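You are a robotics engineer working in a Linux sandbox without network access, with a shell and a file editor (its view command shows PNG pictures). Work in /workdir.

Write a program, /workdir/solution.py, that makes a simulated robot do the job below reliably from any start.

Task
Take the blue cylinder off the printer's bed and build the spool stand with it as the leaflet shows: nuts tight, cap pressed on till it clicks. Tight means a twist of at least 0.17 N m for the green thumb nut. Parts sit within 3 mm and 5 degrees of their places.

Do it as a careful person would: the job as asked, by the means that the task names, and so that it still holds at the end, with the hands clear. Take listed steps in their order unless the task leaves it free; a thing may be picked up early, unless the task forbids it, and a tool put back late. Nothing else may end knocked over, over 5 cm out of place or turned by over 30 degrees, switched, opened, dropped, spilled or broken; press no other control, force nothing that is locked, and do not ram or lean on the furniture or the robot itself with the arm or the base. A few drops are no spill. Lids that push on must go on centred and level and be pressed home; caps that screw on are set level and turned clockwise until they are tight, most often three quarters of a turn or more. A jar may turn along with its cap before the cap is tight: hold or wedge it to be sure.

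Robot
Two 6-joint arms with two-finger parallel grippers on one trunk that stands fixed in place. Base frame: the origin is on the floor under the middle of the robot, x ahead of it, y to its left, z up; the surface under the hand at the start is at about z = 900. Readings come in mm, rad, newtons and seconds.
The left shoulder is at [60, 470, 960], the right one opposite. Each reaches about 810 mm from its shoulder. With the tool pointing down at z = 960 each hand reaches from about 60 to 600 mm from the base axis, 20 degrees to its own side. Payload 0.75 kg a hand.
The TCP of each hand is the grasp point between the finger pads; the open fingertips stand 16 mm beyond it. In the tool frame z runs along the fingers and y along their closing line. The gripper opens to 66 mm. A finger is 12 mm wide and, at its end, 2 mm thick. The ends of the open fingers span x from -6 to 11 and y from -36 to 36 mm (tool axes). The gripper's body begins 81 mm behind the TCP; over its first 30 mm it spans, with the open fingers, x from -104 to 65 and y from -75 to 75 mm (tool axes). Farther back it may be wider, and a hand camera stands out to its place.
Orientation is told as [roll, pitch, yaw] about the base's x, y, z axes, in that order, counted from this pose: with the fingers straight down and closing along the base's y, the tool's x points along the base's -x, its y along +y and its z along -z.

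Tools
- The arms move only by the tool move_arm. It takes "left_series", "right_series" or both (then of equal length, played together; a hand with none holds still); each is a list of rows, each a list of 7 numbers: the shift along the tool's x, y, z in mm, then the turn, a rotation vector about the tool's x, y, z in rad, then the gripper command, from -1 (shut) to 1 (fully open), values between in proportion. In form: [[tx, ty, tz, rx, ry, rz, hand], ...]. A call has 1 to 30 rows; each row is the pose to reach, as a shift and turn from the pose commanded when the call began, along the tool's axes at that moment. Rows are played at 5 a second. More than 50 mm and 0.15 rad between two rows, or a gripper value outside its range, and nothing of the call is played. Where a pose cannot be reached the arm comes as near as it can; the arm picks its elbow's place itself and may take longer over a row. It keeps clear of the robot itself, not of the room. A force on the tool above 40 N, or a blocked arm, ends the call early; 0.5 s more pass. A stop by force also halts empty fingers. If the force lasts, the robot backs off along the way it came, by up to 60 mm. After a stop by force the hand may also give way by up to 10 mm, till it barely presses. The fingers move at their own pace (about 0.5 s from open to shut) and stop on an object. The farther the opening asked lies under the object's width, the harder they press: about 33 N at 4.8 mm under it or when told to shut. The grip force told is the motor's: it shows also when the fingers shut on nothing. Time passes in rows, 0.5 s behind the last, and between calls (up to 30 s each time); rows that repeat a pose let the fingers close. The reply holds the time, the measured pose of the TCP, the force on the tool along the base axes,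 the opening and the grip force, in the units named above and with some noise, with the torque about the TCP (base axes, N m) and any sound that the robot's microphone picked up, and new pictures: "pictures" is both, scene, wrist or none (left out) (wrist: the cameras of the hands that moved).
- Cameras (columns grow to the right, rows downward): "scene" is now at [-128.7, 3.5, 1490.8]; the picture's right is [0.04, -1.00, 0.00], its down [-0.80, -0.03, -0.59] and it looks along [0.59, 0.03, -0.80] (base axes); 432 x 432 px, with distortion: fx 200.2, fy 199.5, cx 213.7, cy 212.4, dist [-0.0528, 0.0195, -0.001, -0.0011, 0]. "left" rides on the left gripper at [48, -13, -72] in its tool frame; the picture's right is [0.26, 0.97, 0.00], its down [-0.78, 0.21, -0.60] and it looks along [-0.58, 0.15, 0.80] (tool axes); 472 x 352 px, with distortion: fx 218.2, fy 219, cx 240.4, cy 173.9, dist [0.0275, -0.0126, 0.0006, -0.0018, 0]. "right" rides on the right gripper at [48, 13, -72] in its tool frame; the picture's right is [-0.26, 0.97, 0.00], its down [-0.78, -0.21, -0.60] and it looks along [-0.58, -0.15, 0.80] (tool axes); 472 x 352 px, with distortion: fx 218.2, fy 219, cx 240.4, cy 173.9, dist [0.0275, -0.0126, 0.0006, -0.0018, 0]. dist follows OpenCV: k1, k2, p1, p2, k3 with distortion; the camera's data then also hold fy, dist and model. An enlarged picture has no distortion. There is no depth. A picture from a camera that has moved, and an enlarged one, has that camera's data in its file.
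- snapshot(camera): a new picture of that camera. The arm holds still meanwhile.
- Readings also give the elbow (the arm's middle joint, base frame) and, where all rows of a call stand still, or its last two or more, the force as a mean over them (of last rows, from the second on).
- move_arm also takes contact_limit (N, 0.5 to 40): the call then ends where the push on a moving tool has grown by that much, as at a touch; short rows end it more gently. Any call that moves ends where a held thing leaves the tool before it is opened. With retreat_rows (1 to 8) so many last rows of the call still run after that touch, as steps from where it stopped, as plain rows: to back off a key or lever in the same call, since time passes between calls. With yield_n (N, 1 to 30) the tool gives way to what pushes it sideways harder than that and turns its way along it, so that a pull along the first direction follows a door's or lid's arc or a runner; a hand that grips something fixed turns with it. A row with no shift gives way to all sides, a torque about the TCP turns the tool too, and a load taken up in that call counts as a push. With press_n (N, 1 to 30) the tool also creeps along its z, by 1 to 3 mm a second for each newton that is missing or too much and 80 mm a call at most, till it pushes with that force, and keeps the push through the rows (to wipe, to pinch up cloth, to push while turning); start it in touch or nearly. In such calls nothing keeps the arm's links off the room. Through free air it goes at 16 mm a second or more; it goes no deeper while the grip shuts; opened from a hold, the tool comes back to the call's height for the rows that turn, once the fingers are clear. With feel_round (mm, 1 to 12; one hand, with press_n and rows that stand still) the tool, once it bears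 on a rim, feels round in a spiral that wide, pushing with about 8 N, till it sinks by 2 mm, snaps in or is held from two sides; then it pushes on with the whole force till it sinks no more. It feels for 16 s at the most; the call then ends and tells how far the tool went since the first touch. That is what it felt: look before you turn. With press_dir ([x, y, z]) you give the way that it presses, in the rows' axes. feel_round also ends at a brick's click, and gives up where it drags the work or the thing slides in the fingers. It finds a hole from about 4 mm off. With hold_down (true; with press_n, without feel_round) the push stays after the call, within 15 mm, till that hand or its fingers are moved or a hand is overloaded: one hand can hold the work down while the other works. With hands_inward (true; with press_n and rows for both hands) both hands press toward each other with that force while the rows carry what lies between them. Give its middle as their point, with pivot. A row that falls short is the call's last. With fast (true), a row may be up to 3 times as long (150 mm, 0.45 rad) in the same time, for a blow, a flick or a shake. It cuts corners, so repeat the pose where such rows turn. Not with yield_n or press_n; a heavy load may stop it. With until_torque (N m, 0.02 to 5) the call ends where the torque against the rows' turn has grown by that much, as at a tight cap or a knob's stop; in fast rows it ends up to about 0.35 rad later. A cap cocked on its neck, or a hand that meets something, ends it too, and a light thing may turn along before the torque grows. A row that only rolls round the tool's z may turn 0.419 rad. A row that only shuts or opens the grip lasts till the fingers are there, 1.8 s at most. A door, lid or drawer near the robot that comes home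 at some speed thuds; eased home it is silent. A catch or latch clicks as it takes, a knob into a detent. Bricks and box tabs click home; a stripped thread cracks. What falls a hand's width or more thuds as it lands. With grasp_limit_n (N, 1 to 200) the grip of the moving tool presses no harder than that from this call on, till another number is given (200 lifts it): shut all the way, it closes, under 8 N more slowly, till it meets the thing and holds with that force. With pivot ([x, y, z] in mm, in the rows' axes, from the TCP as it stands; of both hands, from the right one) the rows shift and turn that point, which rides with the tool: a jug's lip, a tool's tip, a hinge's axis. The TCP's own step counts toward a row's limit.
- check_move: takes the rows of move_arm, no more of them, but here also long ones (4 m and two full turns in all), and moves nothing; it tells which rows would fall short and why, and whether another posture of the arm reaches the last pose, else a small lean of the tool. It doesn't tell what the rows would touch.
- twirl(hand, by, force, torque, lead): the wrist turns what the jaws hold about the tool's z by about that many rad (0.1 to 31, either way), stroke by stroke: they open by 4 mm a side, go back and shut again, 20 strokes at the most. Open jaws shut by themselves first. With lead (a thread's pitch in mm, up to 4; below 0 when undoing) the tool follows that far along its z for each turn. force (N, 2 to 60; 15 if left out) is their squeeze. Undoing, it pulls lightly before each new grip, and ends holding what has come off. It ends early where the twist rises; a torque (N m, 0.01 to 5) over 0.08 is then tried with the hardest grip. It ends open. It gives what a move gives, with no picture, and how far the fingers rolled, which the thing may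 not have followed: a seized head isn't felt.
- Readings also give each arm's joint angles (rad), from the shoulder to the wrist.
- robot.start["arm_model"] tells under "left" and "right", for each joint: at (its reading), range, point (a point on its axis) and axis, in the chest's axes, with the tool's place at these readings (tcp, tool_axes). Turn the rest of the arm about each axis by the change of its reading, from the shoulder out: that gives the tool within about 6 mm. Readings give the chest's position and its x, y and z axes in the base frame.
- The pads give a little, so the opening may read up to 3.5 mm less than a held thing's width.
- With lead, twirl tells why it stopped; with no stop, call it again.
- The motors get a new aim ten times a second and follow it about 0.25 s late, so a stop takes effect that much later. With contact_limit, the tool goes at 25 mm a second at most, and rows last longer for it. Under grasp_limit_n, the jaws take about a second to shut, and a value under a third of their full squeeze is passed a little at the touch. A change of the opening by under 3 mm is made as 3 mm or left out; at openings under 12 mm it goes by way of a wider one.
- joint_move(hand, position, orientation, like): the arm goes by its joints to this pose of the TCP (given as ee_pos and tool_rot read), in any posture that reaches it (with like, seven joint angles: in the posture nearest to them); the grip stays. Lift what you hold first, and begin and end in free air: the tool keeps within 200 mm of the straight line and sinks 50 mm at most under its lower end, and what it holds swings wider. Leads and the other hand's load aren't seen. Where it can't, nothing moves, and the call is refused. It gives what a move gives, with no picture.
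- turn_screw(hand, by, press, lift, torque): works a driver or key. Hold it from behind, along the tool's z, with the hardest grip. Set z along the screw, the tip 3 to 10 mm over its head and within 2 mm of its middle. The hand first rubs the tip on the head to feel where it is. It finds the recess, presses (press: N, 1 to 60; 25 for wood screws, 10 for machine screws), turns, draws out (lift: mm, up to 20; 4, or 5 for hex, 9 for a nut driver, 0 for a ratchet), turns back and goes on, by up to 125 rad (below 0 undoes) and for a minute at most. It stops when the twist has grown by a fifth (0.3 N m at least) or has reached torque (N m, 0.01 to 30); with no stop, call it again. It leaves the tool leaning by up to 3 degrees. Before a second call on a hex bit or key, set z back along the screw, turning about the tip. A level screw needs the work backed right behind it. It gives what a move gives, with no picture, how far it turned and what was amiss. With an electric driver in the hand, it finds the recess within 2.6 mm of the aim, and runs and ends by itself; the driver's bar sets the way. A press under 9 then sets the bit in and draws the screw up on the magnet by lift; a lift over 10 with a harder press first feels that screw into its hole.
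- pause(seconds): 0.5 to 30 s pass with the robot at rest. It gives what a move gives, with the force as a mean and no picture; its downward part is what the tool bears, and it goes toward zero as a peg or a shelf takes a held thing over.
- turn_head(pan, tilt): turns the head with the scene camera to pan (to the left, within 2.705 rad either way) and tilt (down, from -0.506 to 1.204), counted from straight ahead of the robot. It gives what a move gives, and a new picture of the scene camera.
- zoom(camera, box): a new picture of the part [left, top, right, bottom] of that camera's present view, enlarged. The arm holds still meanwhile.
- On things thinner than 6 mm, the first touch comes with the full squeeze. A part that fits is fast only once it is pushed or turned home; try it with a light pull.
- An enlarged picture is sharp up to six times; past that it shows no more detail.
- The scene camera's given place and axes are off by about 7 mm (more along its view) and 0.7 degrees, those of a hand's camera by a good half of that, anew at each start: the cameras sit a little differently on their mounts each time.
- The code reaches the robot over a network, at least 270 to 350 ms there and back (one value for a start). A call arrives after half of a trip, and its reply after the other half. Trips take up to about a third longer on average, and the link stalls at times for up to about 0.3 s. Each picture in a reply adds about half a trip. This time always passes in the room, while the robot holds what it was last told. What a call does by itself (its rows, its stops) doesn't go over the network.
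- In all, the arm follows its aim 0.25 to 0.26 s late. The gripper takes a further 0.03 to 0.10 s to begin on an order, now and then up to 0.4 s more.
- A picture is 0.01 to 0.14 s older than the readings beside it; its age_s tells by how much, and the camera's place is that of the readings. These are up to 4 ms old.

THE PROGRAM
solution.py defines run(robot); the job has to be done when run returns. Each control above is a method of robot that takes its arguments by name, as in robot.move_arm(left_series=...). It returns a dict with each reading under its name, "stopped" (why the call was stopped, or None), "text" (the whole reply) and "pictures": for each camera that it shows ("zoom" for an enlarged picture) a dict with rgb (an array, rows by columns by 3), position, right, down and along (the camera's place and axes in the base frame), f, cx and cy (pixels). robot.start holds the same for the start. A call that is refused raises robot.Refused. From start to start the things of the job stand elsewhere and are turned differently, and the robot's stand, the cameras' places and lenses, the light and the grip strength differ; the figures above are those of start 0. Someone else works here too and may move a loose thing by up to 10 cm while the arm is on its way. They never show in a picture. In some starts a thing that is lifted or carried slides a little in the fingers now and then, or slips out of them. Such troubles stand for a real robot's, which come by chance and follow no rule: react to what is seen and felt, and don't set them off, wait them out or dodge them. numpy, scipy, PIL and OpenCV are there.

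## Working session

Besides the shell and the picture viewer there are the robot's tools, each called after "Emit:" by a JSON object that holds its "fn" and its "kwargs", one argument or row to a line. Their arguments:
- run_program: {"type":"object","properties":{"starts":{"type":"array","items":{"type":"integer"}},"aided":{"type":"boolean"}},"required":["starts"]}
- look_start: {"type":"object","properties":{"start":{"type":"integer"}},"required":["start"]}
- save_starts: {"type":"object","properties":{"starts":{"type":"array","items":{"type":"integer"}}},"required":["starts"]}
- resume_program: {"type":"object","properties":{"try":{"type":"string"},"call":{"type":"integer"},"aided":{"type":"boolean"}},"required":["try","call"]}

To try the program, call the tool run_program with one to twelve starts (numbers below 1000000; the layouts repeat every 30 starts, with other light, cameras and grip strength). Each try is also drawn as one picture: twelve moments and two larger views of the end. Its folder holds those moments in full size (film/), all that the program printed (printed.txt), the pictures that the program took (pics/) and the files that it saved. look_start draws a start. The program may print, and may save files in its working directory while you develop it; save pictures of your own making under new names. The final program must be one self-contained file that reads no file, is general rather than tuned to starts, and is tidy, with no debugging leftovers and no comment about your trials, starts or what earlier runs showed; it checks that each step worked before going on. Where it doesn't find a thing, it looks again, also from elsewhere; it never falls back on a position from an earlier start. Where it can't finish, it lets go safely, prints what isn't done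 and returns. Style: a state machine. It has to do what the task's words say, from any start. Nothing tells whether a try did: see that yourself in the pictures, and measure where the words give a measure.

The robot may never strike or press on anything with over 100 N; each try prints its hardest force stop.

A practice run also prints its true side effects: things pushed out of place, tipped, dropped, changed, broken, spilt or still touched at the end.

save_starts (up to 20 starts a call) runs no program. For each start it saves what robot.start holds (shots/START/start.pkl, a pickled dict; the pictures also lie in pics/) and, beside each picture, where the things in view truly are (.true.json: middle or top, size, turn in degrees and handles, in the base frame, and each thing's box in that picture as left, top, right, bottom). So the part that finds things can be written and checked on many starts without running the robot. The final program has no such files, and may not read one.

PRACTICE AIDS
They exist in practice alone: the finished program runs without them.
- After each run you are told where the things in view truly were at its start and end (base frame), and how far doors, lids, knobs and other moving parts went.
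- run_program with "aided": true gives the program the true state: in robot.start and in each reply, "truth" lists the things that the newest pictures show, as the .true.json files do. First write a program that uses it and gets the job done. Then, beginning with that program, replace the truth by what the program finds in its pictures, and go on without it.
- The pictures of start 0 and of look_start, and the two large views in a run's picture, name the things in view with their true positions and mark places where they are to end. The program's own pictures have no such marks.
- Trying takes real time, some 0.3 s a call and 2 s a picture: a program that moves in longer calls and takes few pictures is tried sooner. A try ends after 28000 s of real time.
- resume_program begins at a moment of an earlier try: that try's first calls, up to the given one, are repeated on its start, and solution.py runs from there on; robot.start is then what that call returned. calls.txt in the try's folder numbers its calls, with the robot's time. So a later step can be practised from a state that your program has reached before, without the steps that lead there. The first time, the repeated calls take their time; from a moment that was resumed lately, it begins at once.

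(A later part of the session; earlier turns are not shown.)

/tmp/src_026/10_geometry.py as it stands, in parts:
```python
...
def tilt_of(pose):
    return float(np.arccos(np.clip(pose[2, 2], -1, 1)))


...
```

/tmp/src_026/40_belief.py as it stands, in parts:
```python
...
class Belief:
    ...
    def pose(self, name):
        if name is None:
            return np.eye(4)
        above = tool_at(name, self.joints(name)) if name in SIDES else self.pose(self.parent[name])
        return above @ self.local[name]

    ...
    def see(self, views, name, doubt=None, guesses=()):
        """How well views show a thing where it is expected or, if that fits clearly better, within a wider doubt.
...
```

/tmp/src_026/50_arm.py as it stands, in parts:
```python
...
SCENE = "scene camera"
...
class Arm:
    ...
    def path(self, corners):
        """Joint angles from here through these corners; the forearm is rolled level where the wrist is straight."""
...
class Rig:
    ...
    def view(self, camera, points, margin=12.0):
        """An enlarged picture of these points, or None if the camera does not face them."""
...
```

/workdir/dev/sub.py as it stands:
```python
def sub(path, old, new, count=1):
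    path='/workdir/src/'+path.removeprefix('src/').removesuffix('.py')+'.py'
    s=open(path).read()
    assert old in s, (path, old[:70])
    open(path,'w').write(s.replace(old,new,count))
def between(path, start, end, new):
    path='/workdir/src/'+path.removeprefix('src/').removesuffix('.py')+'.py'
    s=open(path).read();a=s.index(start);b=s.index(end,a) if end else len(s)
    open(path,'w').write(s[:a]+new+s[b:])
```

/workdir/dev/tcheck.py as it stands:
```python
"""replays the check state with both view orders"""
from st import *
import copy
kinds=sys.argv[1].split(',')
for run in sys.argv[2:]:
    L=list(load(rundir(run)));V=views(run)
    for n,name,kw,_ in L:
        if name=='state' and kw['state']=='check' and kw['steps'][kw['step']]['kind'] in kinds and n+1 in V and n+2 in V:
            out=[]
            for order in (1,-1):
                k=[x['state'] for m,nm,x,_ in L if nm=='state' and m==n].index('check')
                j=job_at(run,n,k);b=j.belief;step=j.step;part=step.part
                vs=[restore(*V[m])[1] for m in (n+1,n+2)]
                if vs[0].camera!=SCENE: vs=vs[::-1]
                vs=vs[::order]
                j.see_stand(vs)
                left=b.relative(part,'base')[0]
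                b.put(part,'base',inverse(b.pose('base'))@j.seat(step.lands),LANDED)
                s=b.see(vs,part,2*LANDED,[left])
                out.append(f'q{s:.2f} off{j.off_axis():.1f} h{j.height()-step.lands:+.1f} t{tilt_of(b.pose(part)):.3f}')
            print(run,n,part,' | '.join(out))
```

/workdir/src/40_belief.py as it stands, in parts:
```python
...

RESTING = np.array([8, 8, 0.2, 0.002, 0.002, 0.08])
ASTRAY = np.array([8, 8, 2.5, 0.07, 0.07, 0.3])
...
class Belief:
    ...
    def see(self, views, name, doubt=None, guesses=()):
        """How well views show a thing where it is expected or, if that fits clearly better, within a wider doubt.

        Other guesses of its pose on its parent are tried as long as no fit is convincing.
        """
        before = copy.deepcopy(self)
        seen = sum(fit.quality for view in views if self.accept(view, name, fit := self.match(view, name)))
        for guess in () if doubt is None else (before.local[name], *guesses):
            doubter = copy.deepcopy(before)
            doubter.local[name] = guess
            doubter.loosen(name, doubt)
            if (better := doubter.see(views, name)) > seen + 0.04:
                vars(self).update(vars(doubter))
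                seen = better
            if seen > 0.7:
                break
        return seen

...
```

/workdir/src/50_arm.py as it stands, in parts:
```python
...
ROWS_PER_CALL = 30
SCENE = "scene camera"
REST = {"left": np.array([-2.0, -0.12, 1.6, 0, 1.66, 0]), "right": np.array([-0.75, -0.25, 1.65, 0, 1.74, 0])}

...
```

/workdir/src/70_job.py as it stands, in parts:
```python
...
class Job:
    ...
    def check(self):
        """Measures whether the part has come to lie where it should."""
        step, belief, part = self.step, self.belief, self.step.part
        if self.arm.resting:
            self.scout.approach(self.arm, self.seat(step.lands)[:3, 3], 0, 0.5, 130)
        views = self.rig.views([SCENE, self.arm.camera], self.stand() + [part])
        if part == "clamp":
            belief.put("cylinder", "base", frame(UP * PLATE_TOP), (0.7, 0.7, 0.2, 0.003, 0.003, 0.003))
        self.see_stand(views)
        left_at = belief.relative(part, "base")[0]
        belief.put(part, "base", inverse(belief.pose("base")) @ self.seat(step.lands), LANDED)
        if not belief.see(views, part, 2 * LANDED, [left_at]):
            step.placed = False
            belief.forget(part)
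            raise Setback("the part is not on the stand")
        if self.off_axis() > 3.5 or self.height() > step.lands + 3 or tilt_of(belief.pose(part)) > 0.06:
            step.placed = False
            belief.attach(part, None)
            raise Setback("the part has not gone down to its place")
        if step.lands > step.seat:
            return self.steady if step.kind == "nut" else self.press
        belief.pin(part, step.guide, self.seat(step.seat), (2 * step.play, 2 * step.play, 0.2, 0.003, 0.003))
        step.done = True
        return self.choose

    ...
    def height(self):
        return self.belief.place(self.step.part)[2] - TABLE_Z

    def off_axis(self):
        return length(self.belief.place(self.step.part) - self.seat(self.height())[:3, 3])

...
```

```bash
cd /workdir && python3 - <<'E'
import sys;sys.path.insert(0,'dev')
from sub import *
sub('40_belief','''        Other guesses of its pose on its parent are tried as long as no fit is convincing.
''','''        In doubt the hands' cameras come first, and other guesses of its pose on its parent are tried
        as long as no fit is convincing.
''')
sub('40_belief','''            if (better := doubter.see(views, name)) > seen + 0.04:''','''            if (better := doubter.see(sorted(views, key=lambda view: view.camera == SCENE), name)) > seen + 0.04:''')
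sub('50_arm','''SCENE = "scene camera"
''','')
sub('40_belief','''RESTING = np.array''','''SCENE = "scene camera"
RESTING = np.array''')
sub('70_job','''        if self.off_axis() > 3.5 or self.height() > step.lands + 3 or tilt_of(belief.pose(part)) > 0.06:
''','''        askew = tilt_of(belief.pose(part)) > (0.12 if step.kind == "nut" else 0.06)
        if askew or self.off_axis() > 3.5 or self.height() > step.lands + 3:
''')
E
cd dev && python3 tcheck.py platter,clamp 27_{56,72,42}; cd ..; cat src/10_geometry.py src/60_plan.py
```

```text
27_56 82 clamp q1.76 off0.5 h-0.2 t0.007 | q1.73 off0.6 h-0.2 t0.007
27_56 328 platter q1.61 off0.5 h-0.3 t0.011 | q1.61 off0.5 h-0.3 t0.010
27_56 358 platter q1.53 off1.5 h-0.4 t0.005 | q0.92 off1.6 h-0.5 t0.013
27_72 75 clamp q0.76 off1.2 h+0.0 t0.012 | q1.77 off1.1 h-0.0 t0.011
27_72 421 platter q1.63 off1.6 h-0.7 t0.007 | q1.61 off1.7 h-0.6 t0.006
27_42 77 clamp q0.82 off0.3 h+0.3 t0.010 | q0.84 off0.4 h+0.3 t0.009
27_42 420 platter q1.62 off0.6 h-0.6 t0.010 | q1.61 off0.5 h-0.5 t0.010
"""Builds the spool stand: cylinder, clamp, two nuts, bearing, platter, cap.

The outlines of the parts are fitted to the pictures, and one Kalman filter turns the fits into
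the places of the parts together with the errors of the joints and cameras. A state machine plans,
makes and checks one step of the leaflet after the other. Lengths are in mm, angles in rad.
"""
import copy
import itertools
import re
from dataclasses import dataclass, field

import cv2
import numpy as np
from scipy.spatial.distance import cdist
from scipy.spatial.transform import Rotation

TABLE_Z, BENCH_EDGE = 900.0, 245.0
SIDES, OTHER = ("left", "right"), {"left": "right", "right": "left"}
UP = np.array([0.0, 0.0, 1.0])


class Setback(Exception):
    """A step did not work out, and the state machine has to take stock."""


# ---------------------------------------------------------------- poses

def frame(place=(0, 0, 0), axes=None):
    pose = np.eye(4)
    pose[:3, 3] = place
    if axes is not None:
        pose[:3, :3] = axes
    return pose


def turned(x=0.0, y=0.0, z=0.0):
    """The pose that is turned by this rotation vector."""
    return frame(axes=cv2.Rodrigues(np.array([x, y, z], float))[0])


def raised(pose, height):
    return frame(UP * height) @ pose


def inverse(pose):
    return frame(-pose[:3, :3].T @ pose[:3, 3], pose[:3, :3].T)


def carry(pose, points):
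    return np.asarray(points) @ pose[:3, :3].T + pose[:3, 3]


def from_twist(twist):
    return frame(twist[:3]) @ turned(*twist[3:])


def to_twist(pose):
    return np.r_[pose[:3, 3], Rotation.from_matrix(pose[:3, :3]).as_rotvec()]


def blend(start, end, share):
    return start @ from_twist(share * to_twist(inverse(start) @ end))


def apart(start, end):
    """How far, and by how much of a turn, two poses differ."""
    return length(to_twist(inverse(start) @ end).reshape(2, 3))


def adjoint(pose):
    """Takes a small twist from the pose's own axes to those of its parent."""
    axes = pose[:3, :3]
    return np.block([[axes, np.cross(pose[:3, 3], axes.T).T], [np.zeros((3, 3)), axes]])


def bearing_of(vector):
    return float(np.arctan2(vector[1], vector[0]))


def tilt_of(pose):
    return float(np.arccos(np.clip(pose[2, 2], -1, 1)))


def wrapped(angle, period=2 * np.pi):
    return (angle + period / 2) % period - period / 2


def length(vectors):
    return np.linalg.norm(vectors, axis=-1)


def circle(radius, height, count):
    angles = np.arange(count) * 2 * np.pi / count
    return np.c_[radius * np.cos(angles), radius * np.sin(angles), np.full(count, float(height))]


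# ---------------------------------------------------------------- the arm's build

SHOULDER = {"left": np.array([60.0, 470.0, 960.0]), "right": np.array([60.0, -470.0, 960.0])}
UPPER_ARM, FOREARM, HAND, ELBOW_CRANK = 305.85, 300.0, 199.71, 0.196
JOINT_AXIS = (2, 1, 1, 2, 1, 2)
JOINT_LOW = np.array([-2.9, -1.6, 0.52, -1.42, -1.6, -2.85])
JOINT_HIGH = np.array([2.9, 1.17, 2.85, 1.42, 2.08, 2.85])
FULL_OPENING, FINGERTIP = 66.0, 16.0


def link_frames(side, q):
    """The frames of waist, shoulder, elbow, forearm, wrist and tool."""
    waist = frame(SHOULDER[side]) @ turned(z=q[0])
    shoulder = waist @ turned(y=q[1])
    elbow = shoulder @ frame(UPPER_ARM * np.array([np.sin(ELBOW_CRANK), 0, np.cos(ELBOW_CRANK)])) @ turned(y=q[2])
    forearm = elbow @ frame(UP * FOREARM) @ turned(z=q[3])
    wrist = forearm @ turned(y=q[4])
    return waist, shoulder, elbow, forearm, wrist, wrist @ frame(UP * HAND) @ turned(z=q[5])


def tool_at(side, q):
    return link_frames(side, q)[-1]


def joint_twists(side, q):
    """How each joint moves the tool, as twists about the base's origin."""
    return np.array([np.r_[np.cross(link[:3, 3], link[:3, axis]), link[:3, axis]]
                     for link, axis in zip(link_frames(side, q), JOINT_AXIS)]).T


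def joints_for(side, pose):
    """The joint angles for a pose of the tool, or None where it is out of reach."""
    wrist = pose[:3, 3] - HAND * pose[:3, 2] - SHOULDER[side]
    span = length(wrist)
    cosine = (span ** 2 - UPPER_ARM ** 2 - FOREARM ** 2) / (2 * UPPER_ARM * FOREARM)
    if abs(cosine) > 0.985:
        return None
    bend = np.arccos(cosine)
    upper = np.arccos(wrist[2] / span) - np.arctan2(FOREARM * np.sin(bend), UPPER_ARM + FOREARM * cosine)
    rest = (turned(z=bearing_of(wrist)) @ turned(y=upper + bend))[:3, :3].T @ pose[:3, :3]
    roll = np.arctan(rest[1, 2] * rest[0, 2] / max(rest[0, 2] ** 2, 0.0025))
    rest = turned(z=-roll)[:3, :3] @ rest
    if abs(rest[1, 2]) > 0.02:
        return None
    return np.array([bearing_of(wrist), upper - ELBOW_CRANK, bend + ELBOW_CRANK, roll,
                     np.arctan2(rest[0, 2], rest[2, 2]), np.arctan2(rest[1, 0], rest[1, 1])])


def tool_pose(place, heading, lean):
    """Fingers that close level and across the heading, and lean from straight down towards it."""
    return frame(place) @ turned(z=heading) @ turned(y=np.pi - lean)


def heading_to(side, place):
    return bearing_of(np.asarray(place)[:2] - SHOULDER[side][:2])


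def camera_mount(side):
    sign = 1 if side == "left" else -1
    axes = [[0.256 * sign, 0.9667, 0], [-0.7757, 0.2055 * sign, -0.5967], [-0.5768, 0.1528 * sign, 0.8025]]
    return frame((48.2, -12.9 * sign, -72), Rotation.from_matrix(np.transpose(axes)).as_matrix())


FINGER_BALLS = np.array([(x, y, z, radius) for *xs, y, z, radius in (
    (-3, 7, 1, 12.3, 4), (-5, 8, 3, 3, 5), (-6, 8, 5, -8, 7), (-8, 9, 7, -21, 9), (-10, 10, 9, -36, 12),
    (-11, 11, 10, -53, 13), (-10, 10, 10, -70, 13)) for x in xs], float)
PALM_BALLS = np.array([(x, y, -97, 16) for x in (-13, 13) for y in range(-60, 61, 20)]
                      + [(x, y, z, 22) for x, z in ((-83, -103), (-52, -116)) for y in (-13, 13)]
                      + [(51, y, -78, 14) for y in (-13, 13)]
                      + [(0, 0, z, 36) for z in (-135, -168, -200)], float)


def finger_faces(opening):
    """For each finger the planes (normal, offset) that bound it, in the tool's frame."""
    half = opening / 2
    faces = np.array([(0, 0, 1, FINGERTIP + 1.5), (1, 0, 0.235, 15), (-1, 0, 0.295, 12.5),
                      (0, -1, 0, -half), (0, 1, 0.29, half + 9.5), (0, 0, -1, 75)])
    return faces, faces * (1, -1, 1, 1)


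def body_balls(side, q, opening):
    """Balls (x, y, z, radius) that cover the fingers first, then the hand and the arm."""
    _, shoulder, elbow, forearm, _, tool = link_frames(side, q)
    finger = FINGER_BALLS + (0, opening / 2, 0, 0)
    hand = np.vstack([finger, finger * (1, -1, 1, 1), PALM_BALLS])
    return np.vstack([
        np.c_[carry(tool, hand[:, :3]), hand[:, 3]],
        np.c_[carry(forearm, [(-5, 0, -35), (-8, 0, -70)]), np.full(2, 40)],
        np.c_[carry(elbow, np.arange(0, 201, 33)[:, None] * UP), np.full(7, 30)],
        np.c_[np.linspace(shoulder[:3, 3], elbow[:3, 3], 6), np.full(6, 42)]])


# ---------------------------------------------------------------- planning

LIFT, PULL_IN = np.array([0, -1, 0, 0, 1, 0]), np.array([0, -0.65, 1, 0, -0.35, 0])
SWERVES = sorted(np.arange(-12, 13) * 0.15, key=abs)
LOW_LEANS = (0.4, 0.55, 0.7, 0.8, 0.88)
FINGER_COUNT = 2 * len(FINGER_BALLS)
TIPPED, AWKWARD = 0.2, 25.0
CHANCE = np.random.default_rng(0)


def pinch(height, lean, depth=9.0, x=0.0, skew=0.0):
    """The tool's pose in a part's frame, with the pads touching it so deep beyond the tool's centre."""
    return tool_pose((x, 0, height), skew, lean) @ frame(-UP * depth)


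GRIPS = {
    "cylinder": [pinch(height, lean, 3) for height in (70, 80, 92, 106) for lean in (1.1, 1.3, 1.5, 1.6, 1.7)],
    "clamp": [pinch(23, lean, 6, -STUD_X, skew) for lean in (0.65, 0.78, 0.9, 1.0) for skew in (-0.2, 0, 0.2)],
    "nut": [pinch(13, lean) for lean in LOW_LEANS],
    "bearing": [pinch(13, lean) for lean in LOW_LEANS],
    "platter": [pinch(38, lean, 4) for lean in (0.2, 0.4, 0.55, 0.7, 0.85, 1.0, 1.15)],
    "cap": [pinch(14.5, lean, 7) for lean in (0.2, 0.4, 0.55, 0.7, 0.8, 0.9)],
}
ALL_ROUND = [sign * lean for lean in (1.0, 1.15, ON_SIDE, 2.0, 2.45) for sign in (-1, 1)]
RIGHTING_GRIPS = {
    "clamp": [pinch(26, lean, 8, -STUD_X, skew) for lean in (-0.3, 0, 0.25, 0.45, 0.6) for skew in (-0.2, 0, 0.2)],
    "nut": [pinch(9 + 4.5 * np.cos(lean), lean) for lean in ALL_ROUND],
    "cap": [pinch(10.5 + 2 * np.cos(lean), lean, 7) for lean in ALL_ROUND],
}
WIDTH = {"cylinder": 30.0, "clamp": 18.4, "nut": 24.6, "bearing": 54.6, "platter": 50.0, "cap": 42.2}


def backed(pose, distance):
    return pose @ frame(-UP * distance)


class Room:
    """What one arm has to keep clear of: the things, and the other arm as it stands or in some postures."""

    def __init__(self, rig, side, ignore=(), load=None, postures=()):
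        belief, other = rig.belief, rig.arms[OTHER[side]]
        self.arm, self.side, self.whim = rig.arms[side], side, rig.whim
        self.things = [(inverse(belief.pose(name)), shape_of(name)) for name in belief.things()
                       if name not in ignore and name != load]
        self.load = carry(belief.local[load], shape_of(load).skin) if load else np.zeros((0, 3))
        postures = postures or [REST[other.side] if other.side in ignore else other.joints]
        self.other = np.vstack([body_balls(other.side, q, FULL_OPENING) for q in postures])

    def gap(self, q, opening):
        """The least distance of the arm and its load from things.

        The fingers may come near to the table; a load that nears the bench's edge counts as a little too near.
        """
        balls = body_balls(self.side, q, opening)
        heights = balls[:, 2] - balls[:, 3] - TABLE_Z
        gap = min(40, 2 * heights[FINGER_COUNT:].min(), 10 * heights[:FINGER_COUNT].min(),
                  (cdist(balls[:, :3], self.other[:, :3]) - balls[:, 3:] - self.other[:, 3]).min() - 25)
        if len(self.load):
            load = carry(tool_at(self.side, q), self.load)
            gap = min(gap, 19 + (load[:, 0].mean() - BENCH_EDGE) / 12)
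            balls = np.vstack([balls, np.pad(load, ((0, 0), (0, 1)))])
        for to_thing, shape in self.things:
            local = carry(to_thing, balls[:, :3])
            near = length(local) < length(shape.skin).max() + balls[:, 3] + gap
            if near.any():
                gap = min(gap, *((solid.distance(local[near]) - balls[near, 3]).min() for solid in shape.bulk))
        return gap

    def cost(self, pose, opening):
        """How awkward a pose of the tool is: near to things, to full stretch or to a straight wrist."""
        q = joints_for(self.side, pose)
        if q is None or (q < JOINT_LOW).any() or (q > JOINT_HIGH).any() or abs(q[4]) < min(0.1 + abs(q[3]), 0.25):
            return np.inf
        gap = self.gap(q, opening)
        if gap < -6:
            return np.inf
        return (max(20 - gap, 0) / 7) ** 2 + (max(1 - q[2], 0) / 0.2) ** 2 + q[3] ** 2 + 0.1 * q[5] ** 2 \
            + 3 * max(0.35 - abs(q[4]), 0)

    def best(self, choices, opening):
        """Of several lists of poses, the cost and the index of the least awkward, give or take a whim."""
        least, best = np.inf, None
        for index, poses in enumerate(choices):
            total = self.whim * CHANCE.random()
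            for pose in poses:
                total += self.cost(pose, opening)
                if total >= least:
                    break
            else:
                if len({joints_for(self.side, pose)[4] > 0 for pose in poses}) == 1:
                    least, best = total, index
        return least, best

    def route(self, end):
        """A path to these joint angles that is lifted, pulled in and bent aside as far as things demand."""
        start, opening = self.arm.joints, max(self.arm.grip, self.arm.opening)
        wanted = min(25, self.gap(start, opening), self.gap(end, opening)) - 1
        least, best = 22, None
        for scatter in np.linspace(0, 0.5, 6):
            for route in self.detours(start, end, scatter):
                path, lack = self.arm.path(route), 0
                way = np.minimum(*(length((path - q) * (450, 450, 300, 150, 150, 80)) for q in (start, end)))
                if all((lack := max(lack, min(25, wanted + 0.15 * gone) - self.gap(q, opening))) < least
                       for q, gone in zip(path, way)):
                    least, best = lack, path
                if least <= 30 * scatter:
                    return best
        if best is None:
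            raise Setback(f"the {self.side} arm finds no clear way")
        return best

    def detours(self, start, end, scatter):
        """Lists of corners by which the joints might go to an end, the shortest first."""
        near = length(tool_at(self.side, start)[:3, 3] - tool_at(self.side, end)[:3, 3]) < 120
        routes, aside = [[end]] if near else [], np.eye(6)[0] * np.sign(end[0] - start[0])
        for height, pull, first, last in itertools.product((1000, 1060, 1120, 1190), (0, 0.5, 1.2), *[(0, 0.25)] * 2):
            corners = [start + first * aside, end - last * aside] + scatter * CHANCE.uniform(-1, 1, (2, 6))
            routes.append([self.lifted(q.clip(JOINT_LOW, JOINT_HIGH), height, pull) for q in corners] + [end])
        return sorted(routes, key=lambda route: length(np.diff([start] + route, axis=0)).sum())

    def vantage(self, place, swerve, lean, distance):
        """A pose from which the hand's camera faces a place, drawn back as far as the reach demands, or None."""
        heading = heading_to(self.side, place)
        pose = backed(tool_pose(place, heading + swerve, lean), distance)
        poses = (frame(-back * turned(z=heading)[:3, 0]) @ pose for back in range(0, 200, 20))
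        return next((pose for pose in poses if self.cost(pose, FULL_OPENING) < 2.5), None)

    def lifted(self, q, height, pull):
        q = q + PULL_IN * np.clip(2.0 - q[2], 0, pull)
        while tool_at(self.side, q)[2, 3] < height and q[1] > -0.9:
            q = np.minimum(q + 0.03 * LIFT, JOINT_HIGH)
        return q


def headings(side, name, pose):
    """The ways in which a part may be taken to be turned about its own axis, for an arm to grip it."""
    place, tipped = frame(pose[:3, 3]), tilt_of(pose) > TIPPED
    if kind_of(name) == "clamp":
        return [(pose if tipped else place @ turned(z=bearing_of(pose[:, 0]))) @ turned(z=turn) for turn in (0, np.pi)]
    if tipped:
        level = bearing_of(-pose[2]) if tilt_of(pose) < np.pi - 2 * TIPPED else 0
        return [pose @ turned(z=level + turn) for turn in np.linspace(0, 2 * np.pi, len(SWERVES))]
    return [place @ turned(z=heading_to(side, pose[:, 3]) + swerve) for swerve in SWERVES]


def grips(part, pose):
    return GRIPS[kind_of(part)] + (RIGHTING_GRIPS.get(kind_of(part), []) if tilt_of(pose) > TIPPED else [])


def jaw_room(part):
    return min(WIDTH[kind_of(part)] + 20, FULL_OPENING)


def way_in(grasp):
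    return backed(grasp, 125 if in_printer(grasp) else 65)


def way_out(grasp):
    if not in_printer(grasp):
        return [raised(grasp, 35)]
    return [raised(grasp, 11), frame(15 * UP - 170 * grasp[:3, 2] * (1, 1, 0)) @ grasp]


def in_printer(grasp):
    return grasp[0, 3] > 600 and grasp[2, 3] > TABLE_Z + BED_HEIGHT


@dataclass(order=True)
class Plan:
    """How an arm goes at a part: with which grip, and from which of the part's headings."""
    cost: float = np.inf
    side: str = field(default=None, compare=False)
    part: str = field(default=None, compare=False)
    grip: np.ndarray = field(default=None, compare=False)
    heading: int = field(default=0, compare=False)
    sweep: float = field(default=0.0, compare=False)
    spot: tuple = field(default=(0, 0, 0), compare=False)

    def tool(self, pose, turn=0.0):
        """The tool's pose with the part at this pose and turned on clockwise by so much."""
        return headings(self.side, self.part, pose @ frame(self.spot))[self.heading] @ turned(z=-turn) @ self.grip


def plan_transfer(rig, part, source, target, rise):
    """The best arm and grip for taking a part from one pose and lowering it from a rise onto another."""
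    plans = [Plan()]
    for side in SIDES:
        room = Room(rig, side, ignore=[part, OTHER[side]])
        for grip in grips(part, source):
            grasps = [pose @ grip for pose in headings(side, part, source)]
            take, heading = room.best([(grasp, way_in(grasp), way_out(grasp)[-1]) for grasp in grasps], jaw_room(part))
            if take < min(plans).cost:
                ends = [pose @ grip for pose in headings(side, part, target)]
                put, _ = room.best([(end, raised(end, rise)) for end in ends], WIDTH[kind_of(part)] + 8)
                plans.append(Plan(take + put, side, part, grip, heading))
    return min(plans)


def plan_stroke(rig, nut, pose):
    """The best arm and grip for turning a nut at this pose, with the sweep that it has room for."""
    plans, order = [Plan()], np.argsort(SWERVES)
    for side, lean in itertools.product(SIDES, LOW_LEANS + (0.97, 1.06, 1.15)):
        room, poses, grip = Room(rig, side, [nut, OTHER[side]]), headings(side, nut, pose), pinch(14.5, lean, x=2)
        costs = [room.cost(poses[k] @ grip, WIDTH["nut"] + 10) for k in order]
        for low, high in itertools.combinations(range(len(order)), 2):
            sweep = SWERVES[order[high]] - SWERVES[order[low]]
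            plans.append(Plan(max(costs[low:high + 1]) + 8 / sweep, side, nut, grip, order[high], sweep))
    return min(plans)


def plan_press(rig, side, part, spots, ignore=(), postures=()):
    """The best way for an arm to press on one of these spots of a part with the edge of its shut fingertips."""
    plans, room = [Plan()], Room(rig, side, ignore, postures=postures)
    for spot, lean in itertools.product(spots, (0.25,) + LOW_LEANS):
        grip = tool_pose((0, 0, 0), 0, lean) @ frame((-9.5, 0, -FINGERTIP))
        poses = [pose @ grip for pose in headings(side, part, rig.belief.pose(part) @ frame(spot))]
        cost, heading = room.best([(raised(pose, 9), raised(pose, 35)) for pose in poses[:13]], 0)
        plans.append(Plan(cost + 2 * lean, side, part, grip, heading, spot=spot))
    return min(plans)
```

```bash
cd /workdir && cat src/20_shapes.py src/30_vision.py
```

```text
# ---------------------------------------------------------------- shapes
# Each solid gives its outline as seen from an eye: points, tangents, outward normals and the
# sign of the step in the picture's channel on the way out (0: either).

class Lathe:
    """A turned solid; its profile (radius, height) runs outwards, upwards and back inwards."""

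    def __init__(self, profile, x=0.0, step=-1, skip=()):
        self.profile, self.origin = np.array(profile, float), np.array([x, 0.0, 0.0])
        self.step, self.skip = step, skip
        self.runs = np.roll(self.profile, -1, 0) - self.profile
        self.normals = self.runs[:, ::-1] * (1, -1) / length(self.runs)[:, None]
        cells = np.round((self.profile + (0, 1)) * 5).astype(np.int32)
        self.section = cv2.fillPoly(np.zeros(cells.max(0)[::-1] + 2, np.uint8), [cells], 1)

    def holds(self, points):
        rows = np.clip((points[..., 2] + 1.1) * 5, 0, self.section.shape[0] - 1)
        radius = np.hypot(points[..., 0] - self.origin[0], points[..., 1])
        columns = np.minimum((radius + 0.1) * 5, self.section.shape[1] - 1)
        return self.section[rows.astype(int), columns.astype(int)] > 0

    def outline(self, eye):
        eye = eye - self.origin
        for i, (radius, height) in enumerate(self.profile):
            before, after, run = self.normals[i - 1], self.normals[i], self.runs[i]
            if radius > 0 and i not in self.skip and before[0] * after[1] > before[1] * after[0]:
                out = circle(1, 0, int(20 + 2.2 * radius))
                points = out * radius + UP * height
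                faces = [((eye - points) * (out * n[0] + UP * n[1])).sum(1) > 0 for n in (before, after)]
                points, out = points[faces[0] != faces[1]], out[faces[0] != faces[1]]
                mean = (before + after) / length(before + after)
                yield points + self.origin, np.cross(UP, out), out * mean[0] + UP * mean[1], self.step
            if radius > 0 and after[0] > 0.1:
                cosine = (radius - (eye[2] - height) * after[1] / after[0]) / max(length(eye[:2]), 1e-6)
                count = max(1, int(length(run) / (1.2 if radius < 13 else 2.5)))
                shares = (np.arange(count)[:, None] + 0.5) / count
                for sign in (-1, 1) if abs(cosine) < 1 else ():
                    out = turned(z=bearing_of(eye) + sign * np.arccos(cosine))[:3, 0]
                    along = out * run[0] + UP * run[1]
                    yield (self.origin + out * radius + UP * height + shares * along, along / length(along),
                           out * after[0] + UP * after[1], self.step)


class Block:
    """A box; with no step it only hides what lies behind it."""

    def __init__(self, low, high, step=-1, pose=np.eye(4)):
        self.ends, self.step, self.pose = np.array([low, high], float), step, pose

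    def holds(self, points):
        points = carry(inverse(self.pose), points)
        return ((points > self.ends[0]) & (points < self.ends[1])).all(-1)

    def distance(self, points):
        beyond = abs(carry(inverse(self.pose), points) - self.ends.mean(0)) - (self.ends[1] - self.ends[0]) / 2
        return length(np.maximum(beyond, 0)) + np.minimum(beyond.max(-1), 0)

    def skin(self):
        return carry(self.pose, list(itertools.product(*self.ends.T)))

    def outline(self, eye):
        axes = self.pose[:3, :3].T
        for a, i, j in itertools.product(range(3), (0, 1), (0, 1)) if self.step is not None else ():
            b, c = (a + 1) % 3, (a + 2) % 3
            along = np.arange(self.ends[0, a] + 2, self.ends[1, a] - 1.5, 3.5)
            points = np.zeros((len(along), 3))
            points[:, a], points[:, b], points[:, c] = along, self.ends[i, b], self.ends[j, c]
            points = carry(self.pose, points)
            one, other = axes[b] * (2 * i - 1), axes[c] * (2 * j - 1)
            rim = ((eye - points) @ one > 0) != ((eye - points) @ other > 0)
            yield points[rim], axes[a], (one + other) / np.sqrt(2), self.step


class Seam:
    """A line on a flat face, across which the shade changes."""

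    def __init__(self, points, out, step, pose):
        self.points, self.axis, self.step = carry(pose, points), pose[:3, 2], step
        self.out = np.broadcast_to(out, self.points.shape) @ pose[:3, :3].T

    def holds(self, points):
        return np.zeros(points.shape[:-1], bool)

    def outline(self, eye):
        sight = eye - self.points
        seen = sight @ self.axis > 0.12 * length(sight)
        yield self.points[seen], np.cross(self.axis, self.out[seen]), self.out[seen], self.step


class Drum:
    """A plain cylinder to keep clear of."""

    def __init__(self, radius, low, high, x=0.0):
        self.radius, self.low, self.high, self.x = radius, low, high, x

    def distance(self, points):
        out = np.hypot(points[..., 0] - self.x, points[..., 1]) - self.radius
        over = np.maximum(points[..., 2] - self.high, self.low - points[..., 2])
        return np.hypot(np.maximum(out, 0), np.maximum(over, 0)) + np.minimum(np.maximum(out, over), 0)

    def skin(self):
        heights = np.linspace(self.low, self.high, 2 + int((self.high - self.low) / 25))
        return np.vstack([circle(self.radius, z, int(6 + self.radius / 3)) for z in heights]) + (self.x, 0, 0)


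@dataclass
class Shape:
    """A kind of thing: how it looks, what room it takes, how it is spotted and at which tilts it can lie."""
    channel: str
    solids: list
    bulk: list
    marks: tuple = ()
    heading_marks: tuple = ()
    tilts: tuple = ()

    def __post_init__(self):
        self.skin = np.vstack([solid.skin() for solid in self.bulk])
        self.middle = self.skin.mean(0)
        self.round = not any(isinstance(solid, Block) for solid in self.solids)

    @property
    def rims(self):
        return np.vstack([circle(*corner, 24) + solid.origin for solid in self.solids if isinstance(solid, Lathe)
                          for corner in solid.profile])

    def lying(self, tilt):
        """The pose in which it rests tipped about its x axis, with its middle over the origin."""
        tipped = turned(x=tilt) @ frame(-self.middle)
        return raised(tipped, -carry(tipped, self.rims)[:, 2].min())


def rim(radius, height, step, pose=np.eye(4), arc=np.pi):
    """A round seam, which runs so far to either side of the x axis."""
    out = circle(1, 0, int(20 + 2 * radius))
    out = out[out[:, 0] >= np.cos(arc)]
    return Seam(radius * out + height * UP, out, step, pose)


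def clamp_end(sign):
    """One arm of the clamp with its post, and the creases round their tops."""
    end = turned(z=np.arccos(sign))
    return [Block((29, -8.9, 24.3), (55, 8.9, 31.8), pose=end), rim(31.1, 31.8, 0, end, 0.27),
            Lathe([(0, 0), (9.2, 0), (9.2, 31.5), (8.5, 32.2), (0, 32.2)], sign * STUD_X, skip=(2, 3)),
            rim(8.9, 31.9, 0, end @ frame((STUD_X, 0, 0)), 1.6),
            *(Seam([(x, 8.9 * y, 31.8) for x in range(32, 54, 3)], (0, y, 0), 0, end) for y in (-1, 1))]


def ring_marks(*pairs):
    """Pairs of circles (radius, height); the channel is stronger on the first than on the second."""
    return tuple(np.vstack([circle(*pair[k], 16) for pair in pairs]) for k in (0, 1))


STUD_X, STUD_TOP, PLATE_TOP, RING_TOP = 62.0, 63.0, 14.0, 19.0
POST_HEIGHT, CYLINDER_HEIGHT, CAP_HEIGHT, BED_HEIGHT = 32.0, 136.0, 21.0, 93.0
RIB_COUNT, ON_SIDE = 24, np.pi / 2
RIB = 2 * np.pi / RIB_COUNT
PLATE_EDGE = np.array([(x, y * 55, 8) for x in range(-75, 76, 25) for y in (-1, 1)]
                      + [(x * 90, y, 8) for x in (-1, 1) for y in range(-40, 41, 20)], float)
CLAMP_SPINE = np.array([(x * sign, 0, 31) for x in (40, 46, 52, 68) for sign in (-1, 1)] * 2, float)
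SHAFT_SPINE = np.array([(0, 0, z) for z in range(55, 130, 10)] * 2, float)
ACROSS = np.repeat([(0, 1.0, 0), (0, -1.0, 0)], 8, axis=0)
UNDERSIDE = turned(x=np.pi)
SHEET = frame((0, 0, 3)) @ turned(y=-1.06)
PANEL = SHEET @ frame((46.5, 0, 0))
LABEL = np.array([(0, y, 386) for y in (-125, -110, -90, 90, 110, 125)], float)

SHAPES = {
    "base": Shape(
        "grey", [Block((-89.7, -54.5, 2.3), (89.7, 54.5, 12.9), 1), rim(33, 18.6, 1), rim(36.7, 18.6, -1)]
        + [Lathe([(0, 36), (2.85, 36), (2.85, 61.6), (1.5, 63), (0, 63)], x, 0, (1,)) for x in (-STUD_X, STUD_X)],
        [Block((-90, -55, 0), (90, 55, PLATE_TOP)), Drum(37, 0, 19)]
        + [Drum(3, 0, STUD_TOP, x) for x in (-STUD_X, STUD_X)],
        ring_marks(((34.8, 18.6), (26, 18.6)), ((34.8, 18.6), (43, 18.6))),
        (PLATE_EDGE * (1.14, 1.22, 1), PLATE_EDGE * (0.92, 0.86, 1))),
    "cylinder": Shape(
        "blue", [Lathe([(0, 0), (30.5, 0), (31, 0.5), (31, 10.5), (15.1, 47.3), (15, 130), (10, 136), (0, 136)])],
        [Drum(31, 0, 22), Drum(24, 22, 42), Drum(15, 42, CYLINDER_HEIGHT)],
        (np.vstack([SHAFT_SPINE, circle(25, 3, 16)[4:13], (0, 0, 128)]),
         np.vstack([SHAFT_SPINE + 22 * ACROSS, circle(39, 0, 16)[4:13], (0, 0, 150)])), tilts=(0, 1.7)),
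    "clamp": Shape(
        "red", [Lathe([(29, 22.7), (31.1, 22.7), (31.1, 33.6), (23.2, 50), (16, 50), (16, 48)]),
                *clamp_end(-1), *clamp_end(1)],
        [Drum(31, 23, 40), Drum(26, 40, 50)] + [Drum(9.5, 0, POST_HEIGHT, x) for x in (-62, 62)]
        + [Drum(10, 25, POST_HEIGHT, x) for x in (-49, -37, 37, 49)],
        ring_marks(((19.5, 50), (54, 35)), ((26, 42), (54, 35))),
        (CLAMP_SPINE, CLAMP_SPINE + 28 * ACROSS), tilts=(0, 0.81)),
    "nut": Shape(
        "green", [Lathe([(0, 0), (7.8, 0), (7.8, 4.6), (11.5, 4.6), (12.3, 5.4), (12.3, 13.1), (10.4, 15), (0, 15)]),
                  rim(3.3, 15, 1), rim(4.5, 0, 1, UNDERSIDE), rim(3.3, -1.2, 1, UNDERSIDE)],
        [Drum(12.5, 0, 15)], ring_marks(((8, 15), (24, 8))), tilts=(0, 0.88, ON_SIDE, np.pi)),
    "bearing": Shape(
        "grey", [Lathe([(16.5, 0), (27.3, 0), (27.3, 12), (16.5, 12)], step=0, skip=range(4)),
                 rim(16.7, 12, 0), rim(19.5, 12, -1), rim(24.3, 12, 1), rim(27.2, 12, 0)],
        [Drum(27.5, 0, 12)], ring_marks(((18, 12), (21.9, 12)), ((25.9, 12), (21.9, 12)))),
    "platter": Shape(
        "grey", [Lathe([(16.2, 0), (50, 0), (50, 4), (25, 4), (25, 52), (16.2, 52)], step=0, skip=range(6)),
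                 rim(16.2, 52, 1), rim(24.7, 52, -1), rim(50, 4, -1)],
        [Drum(50, 0, 4), Drum(25, 4, 52)],
        ring_marks(((20.5, 52), (13, 52)), ((22, 52), (8, 52)), ((45, 4), (56, 2)))),
    "cap": Shape(
        "red", [Lathe([(0, 0), (21.1, 0), (21.1, 17.8), (18, 21.1), (0, 21.1)]), rim(15.5, 0, 1, UNDERSIDE)],
        [Drum(21, 0, 21)], ring_marks(((15, 21), (36, 10)), ((6, 21), (36, 10))), tilts=(0, ON_SIDE, np.pi)),
    "leaflet": Shape(
        "grey", [Block((-34.3, -56, 0), (34.3, 56, 0.1), 1, PANEL), rim(31.1, 0.2, -1, PANEL),
                 Block((0, -78, -4), (299, 342, -1), None, SHEET)],
        [Block((-3, -79, -6), (302, 343, 2), pose=SHEET), Block((0, -79, 0), (193, 343, 4))],
        (carry(PANEL, circle(23, 0, 16)[[1, 3, 5, 7, 9, 11, 13, 15] * 2]),
         carry(PANEL, [(x, y, 0) for x in (-27, -18, 18, 27) for y in (-48, -38, 38, 48)]))),
    "printer": Shape(
        "grey", [Block((0, -130.7, 375.7), (0.1, 130.7, 396.4))],
        [Block((-6, 125, 0), (130, 180, 430)), Block((-22, -400, 0), (150, -187, 430)),
         Block((-6, -190, 345), (130, 130, 430)), Block((10, -190, 272), (130, 80, 350)),
         Block((-45, -122, 0), (160, 62, 92)), Block((-73, -92, 0), (0, 33, 68)), Block((-6, -190, 0), (130, 130, 60))],
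        (np.vstack([LABEL, LABEL, LABEL[[0, 5] * 3]]),
         np.vstack([LABEL + 16 * UP, LABEL - 16 * UP, LABEL[[0, 5] * 3] * (1, 1.1, 1)]))),
}


def kind_of(name):
    return name.split()[0]


def shape_of(name):
    return SHAPES[kind_of(name)]


# ---------------------------------------------------------------- pictures

COLOURED = 24


class View:
    """One picture, split into channels that each bring out a kind of part."""

    def __init__(self, camera, picture, balls=np.zeros((0, 4)), wedges=()):
        self.camera, self.rgb = camera, picture["rgb"]
        self.size = np.array(self.rgb.shape[1::-1])
        self.focal = np.array([picture["f"], picture.get("fy", picture["f"])])
        self.centre = np.array([picture["cx"], picture["cy"]])
        self.distortion = picture.get("dist", np.zeros(5))
        self.balls, self.wedges = balls, wedges
        image = cv2.GaussianBlur(self.rgb.astype(np.float32), (0, 0), 0.7)
        pale = image[(image.min(2) > 0.62 * image.max(2)) & (image.min(2) > 50) & (image.max(2) < 245)]
        if len(pale) > 500:
            image /= np.median(pale / pale.mean(1, keepdims=True), axis=0)
        red, green, blue = image.transpose(2, 0, 1)
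        self.channels = {"grey": (red + green + blue) / 3, "red": red - green, "blue": blue - red,
                         "green": green - (red + blue) / 2}

    def pixels(self, points):
        """Where points, given in the camera's frame, lie in the picture."""
        depth = np.maximum(points[..., 2], 1.0)
        x, y = points[..., 0] / depth, points[..., 1] / depth
        k1, k2, p1, p2 = self.distortion[:4]
        square = np.minimum(x * x + y * y, 3)
        bulge = 1 + k1 * square + k2 * square ** 2 + 2 * np.clip(p1 * y + p2 * x, -0.02, 0.02)
        return np.stack([x * bulge + p2 * square, y * bulge + p1 * square], -1) * self.focal + self.centre

    def shows(self, pixels):
        return ((pixels > 3) & (pixels < self.size - 4)).all(-1)

    def sees(self, points):
        """Which points lie in the picture with none of the robot's balls and wedges in front of them."""
        free = self.shows(self.pixels(points)) & (points[:, 2] > 15)
        shares = np.clip(points @ self.balls[:, :3].T / length(points)[:, None] ** 2, 0, 1)
        free &= (length(shares[..., None] * points[:, None] - self.balls[:, :3]) > self.balls[:, 3]).all(1)
        for faces in self.wedges:
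            rates = points @ faces[:, :3].T + 1e-9
            shares = faces[:, 3] / rates
            free &= np.where(rates < 0, shares, 0).max(1) >= np.where(rates > 0, shares, 1).min(1).clip(max=1)
        return free

    def slopes(self, pose, points):
        """How the pixels of a body's points move with each part of its twist."""
        here = self.pixels(carry(pose, points))
        return np.stack([self.pixels(carry(pose @ from_twist(step), points)) - here
                         for step in np.eye(6) * 1e-4], -1) / 1e-4


def sample(image, pixels):
    return cv2.remap(image, pixels.astype(np.float32), None, cv2.INTER_LINEAR, borderMode=cv2.BORDER_REPLICATE)


class Outline:
    """The edges of a shape that a view should show, with the shape at a pose in the camera's frame."""

    SIGHT_STEPS = np.r_[np.arange(1.5, 16, 1.0), np.arange(16, 170, 2.5)][:, None]

    def __init__(self, view, shape, pose, others):
        eye = inverse(pose)[:3, 3]
        rows = [np.c_[points, np.broadcast_to(along, points.shape), np.broadcast_to(out, points.shape),
                      np.full(len(points), step)]
                for solid in shape.solids for points, along, out, step in solid.outline(eye)]
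        rows = np.vstack(rows + [np.zeros((0, 10))])
        self.whole = len(rows)
        rows = rows[view.sees(carry(pose, rows[:, :3]))]
        sight = (eye - rows[:, :3]) / length(eye - rows[:, :3])[:, None]
        rays = (rows[:, :3] + 0.3 * (rows[:, 6:9] + UP * (rows[:, 8:9] >= 0)))[:, None] \
            + sight[:, None] * np.minimum(self.SIGHT_STEPS, length(eye - rows[:, :3])[:, None, None])
        free = np.ones(len(rows), bool)
        for other, where in [(shape, pose)] + others:
            local = carry(inverse(where) @ pose, rays)
            for solid in other.solids:
                free &= ~solid.holds(local).any(1)
        rows = rows[free]
        self.points, self.steps = rows[:, :3], rows[:, 9]
        self.pixels = view.pixels(carry(pose, self.points))
        along, out = (view.pixels(carry(pose, self.points + 0.1 * rows[:, k:k + 3])) - self.pixels for k in (3, 6))
        self.along = along / np.maximum(length(along), 1e-9)[:, None]
        across = self.along[:, ::-1] * (-1, 1)
        self.across = across * np.sign((across * out).sum(1))[:, None]

    def signed(self, slopes):
        return np.where(self.steps[:, None] == 0, abs(slopes), slopes * self.steps[:, None])

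    def best_shift(self, image, spread):
        """The shift in the picture, within about this covariance, that puts most of it on edges."""
        reach = min(3 * np.sqrt(np.linalg.eigvalsh(spread)[1]), 120)
        stride = max(1.5, reach / 30)
        line = np.arange(-np.ceil(reach / stride), np.ceil(reach / stride) + 1) * stride
        shifts = np.stack(np.meshgrid(line, line), -1).reshape(-1, 2)
        image = cv2.GaussianBlur(image, (0, 0), stride * 0.6)
        ahead, behind = (sample(image, (self.pixels + s * self.across)[:, None] + shifts) for s in (stride, -stride))
        score = np.sqrt(np.clip(self.signed(ahead - behind), 0, 50)).mean(0)
        score *= 1 - 0.015 * (shifts @ np.linalg.inv(spread) * shifts).sum(1)
        return shifts[score.argmax()]

    def nearest_edges(self, view, channel, pixels, reach, grain):
        """For each point the pixel of the edge across it, whether there is one, and its strength."""
        offsets = np.arange(-reach - 1, reach + 1.01, 0.5)

        def steps(image, span):
            ahead, behind = (sum(sample(image, (pixels + k * self.along)[:, None]
                                        + self.across[:, None] * (offsets + shift)[:, None]) for k in (-1, 0, 1))
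                             for shift in (span, -span))
            return (ahead - behind) / 3

        slopes = self.signed(steps(view.channels[channel], 0.5))
        if channel == "grey":
            slopes -= self.signed(steps(view.channels[channel], 4)).clip(0) / 8
        else:
            hue = np.clip(self.signed(steps(view.channels[channel], 5 * grain)) / 25, self.steps[:, None] == 0, 1)
            slopes = hue * np.hypot(slopes.clip(0), steps(view.channels["grey"], 0.5))
        before, here, after = slopes[:, :-2], slopes[:, 1:-1], slopes[:, 2:]
        peaks = (here >= before) & (here > after) & (here > 2.2)
        score = peaks * np.sqrt(abs(here)) * np.exp(-0.5 * (offsets[1:-1] / reach) ** 2)
        best = np.arange(len(score)), score.argmax(1)
        fine = 0.25 * (before - after)[best] / np.minimum((before - 2 * here + after)[best], -1e-3)
        found = score[best] > 0
        return pixels + self.across * (found * (offsets[1:-1][best[1]] + fine))[:, None], found, here[best]


@dataclass
class Fit:
    """A shape's pose in the camera's frame, with what the picture alone says about it."""
    pose: np.ndarray
    quality: float = 0.0
    share: float = 0.0
    contrast: float = 0.0
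    support: float = 0.0
    information: np.ndarray = None
    pull: np.ndarray = None

    def good(self, bar=0.6):
        return self.quality > bar and self.contrast > 4.5


def fit_shape(view, shape, guess, spread, others=()):
    """Moves a shape from a guess with this covariance until its outline lies on the picture's edges."""
    image, pose, firmness = view.channels[shape.channel], guess, np.linalg.inv(spread)
    outline = Outline(view, shape, pose, list(others))
    if len(outline.points) < 12:
        return Fit(pose)
    middle = outline.points.mean(0, keepdims=True) * (UP if shape.round else 1)
    scale = view.focal[0] / length(carry(pose, middle))[0]
    slopes = view.slopes(pose, middle)[0]
    blur = slopes @ spread @ slopes.T + np.eye(2)
    if np.trace(blur) > 8:
        pose = pose @ from_twist(spread @ slopes.T @ np.linalg.solve(blur, outline.best_shift(image, blur)))
    grain = np.hypot(0.3, 0.12 * scale)
    reaches = [36, 30, 24, 20] * int(np.trace(blur) > (25 * grain) ** 2) + [16, 10, 6, 4]
    for stage, reach in enumerate(np.ceil(np.array(reaches) * grain)):
        if stage % 2 == 0:
            outline = Outline(view, shape, pose, list(others))
        if len(outline.points) < 12:
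            return Fit(pose)
        edges, found, strength = outline.nearest_edges(
            view, shape.channel, view.pixels(carry(pose, outline.points)), reach, grain)
        slopes = np.einsum("nk,nkj->nj", outline.across, view.slopes(pose, outline.points))
        slopes[:, 5] *= not shape.round
        for _ in range(5):
            misses = ((edges - view.pixels(carry(pose, outline.points))) * outline.across).sum(1)
            weights = found / (1 + (3 * misses / reach) ** 2) ** 2 * min(0.3, 16 / len(found)) / grain ** 2
            information, pull = slopes.T @ (slopes * weights[:, None]), slopes.T @ (weights * misses)
            step = np.linalg.solve(information + firmness, pull + firmness @ to_twist(inverse(pose) @ guess))
            pose = pose @ from_twist(step)
    on_edge = found & (abs(misses) < 2.6 * grain)
    contrast = float(np.median(strength[on_edge])) if on_edge.any() else 0.0
    return Fit(pose, on_edge.mean(), len(found) / outline.whole, contrast, np.where(on_edge, 1, -0.5).sum(),
               information, pull - information @ step)


def candidates(view, camera, shape, level, region, count):
    """Upright poses on a level, within a region (low and high corner), where a shape's marks show best."""
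    to_camera, image = inverse(camera), view.channels[shape.channel]
    pad = int(max(abs(points[:, :2]).max() for points in shape.marks)) + 1
    low, size = np.array(region[0], int), (np.array(region[1]) - region[0]).astype(int)
    grid = np.stack(np.meshgrid(*(np.arange(-pad, n + pad) for n in size), indexing="ij"), -1) + low
    flat = (grid @ to_camera[:3, :2].T + to_camera[:3, 3]).astype(np.float32)
    layers = {}

    def shade(point):
        x, y, z = np.round(point + (pad, pad, level)).astype(int)
        if z not in layers:
            pixels = view.pixels(flat + to_camera[:3, 2] * z)
            layers[z] = np.where(view.shows(pixels), sample(image, pixels), np.nan)
        return layers[z][x:x + size[0], y:y + size[1]]

    score = sum(np.nan_to_num(np.tanh((shade(a) - shade(b)) / 35)) for a, b in zip(*shape.marks)) / len(shape.marks[0])
    for _ in range(count):
        x, y = np.unravel_index(score.argmax(), score.shape)
        if score[x, y] < 0.2:
            return
        score[max(x - 15, 0):x + 16, max(y - 15, 0):y + 16] = 0
        yield best_heading(view, camera, shape, frame((*(low + (x, y)), level)))


def fallen_candidates(view, camera, shape, level, region):
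    """For each way in which a shape can lie, the poses within a region that best cover a patch of its colour."""
    _, labels, sizes, middles = cv2.connectedComponentsWithStats(np.uint8(view.channels[shape.channel] > COLOURED))
    patches = [label for label in np.argsort(-sizes[:, 4])[:10] if label and sizes[label, 4] > 60]

    def under(pixel, height):
        ray = camera[:3, :3] @ np.r_[(pixel - view.centre) / view.focal, 1]
        return (camera[:3, 3] + ray * (level + height - camera[2, 3]) / min(ray[2], -1e-3))[:2]

    for label, tilt in itertools.product(patches, shape.tilts):
        rest, patch, found = shape.lying(tilt), labels == label, []
        height = carry(rest, shape.middle)[2]
        place = under(middles[label], height)
        if (place < region[0]).any() or (place > region[1]).any():
            continue
        for heading in [0] if shape.round and tilt % np.pi == 0 else np.radians(np.arange(0, 360, 10)):
            pose = frame((*place, level)) @ turned(z=heading) @ rest
            pose[:2, 3] += place - under(np.argwhere(cover(view, shape, inverse(camera) @ pose).T).mean(0), height)
            mask = cover(view, shape, inverse(camera) @ pose)
            found.append(((mask & patch).sum() / (mask | patch).sum(), pose))
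        yield from (pose for k, (score, pose) in enumerate(found)
                    if score >= max(0.45, found[k - 1][0], found[(k + 1) % len(found)][0]))


def cover(view, shape, pose):
    """The pixels that a shape covers at this pose in the camera's frame."""
    mask = np.zeros(view.rgb.shape[:2], np.uint8)
    for solid in shape.bulk:
        corners = view.pixels(carry(pose, solid.skin())).clip(0, view.size - 1)
        cv2.fillConvexPoly(mask, cv2.convexHull(np.int32(corners.round())), 1)
    return mask > 0


def best_heading(view, camera, shape, pose):
    """The pose, turned by up to a right angle so that the shape's heading marks show best."""
    if not shape.heading_marks:
        return pose
    poses = [pose @ turned(z=heading) for heading in np.radians(np.arange(-90, 90, 3))]
    strong, weak = (sample(view.channels[shape.channel],
                           np.array([view.pixels(carry(inverse(camera) @ pose, points)) for pose in poses]))
                    for points in shape.heading_marks)
    return poses[np.tanh((strong - weak) / 60).sum(1).argmax()]


def rib_angle(view, pose):
    """How the ribs of a nut at this pose in the camera's frame are turned, up to a whole rib."""
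    out, eye = circle(1, 0, 360), inverse(pose)[:3, 3]
    facing, wave = (out[:, :2] @ eye[:2] / length(eye[:2]) - 0.5).clip(0), 0
    for height in (7, 9, 11):
        points = carry(pose, 12.1 * out + height * UP)
        weights = facing * view.sees(points) + 1e-9
        shades = np.log(sample(view.channels["grey"], view.pixels(points)[None])[0] + 5)
        wave += np.fft.rfft((shades - np.average(shades, weights=weights)) * weights)[RIB_COUNT]
    return -np.angle(wave) / RIB_COUNT
```

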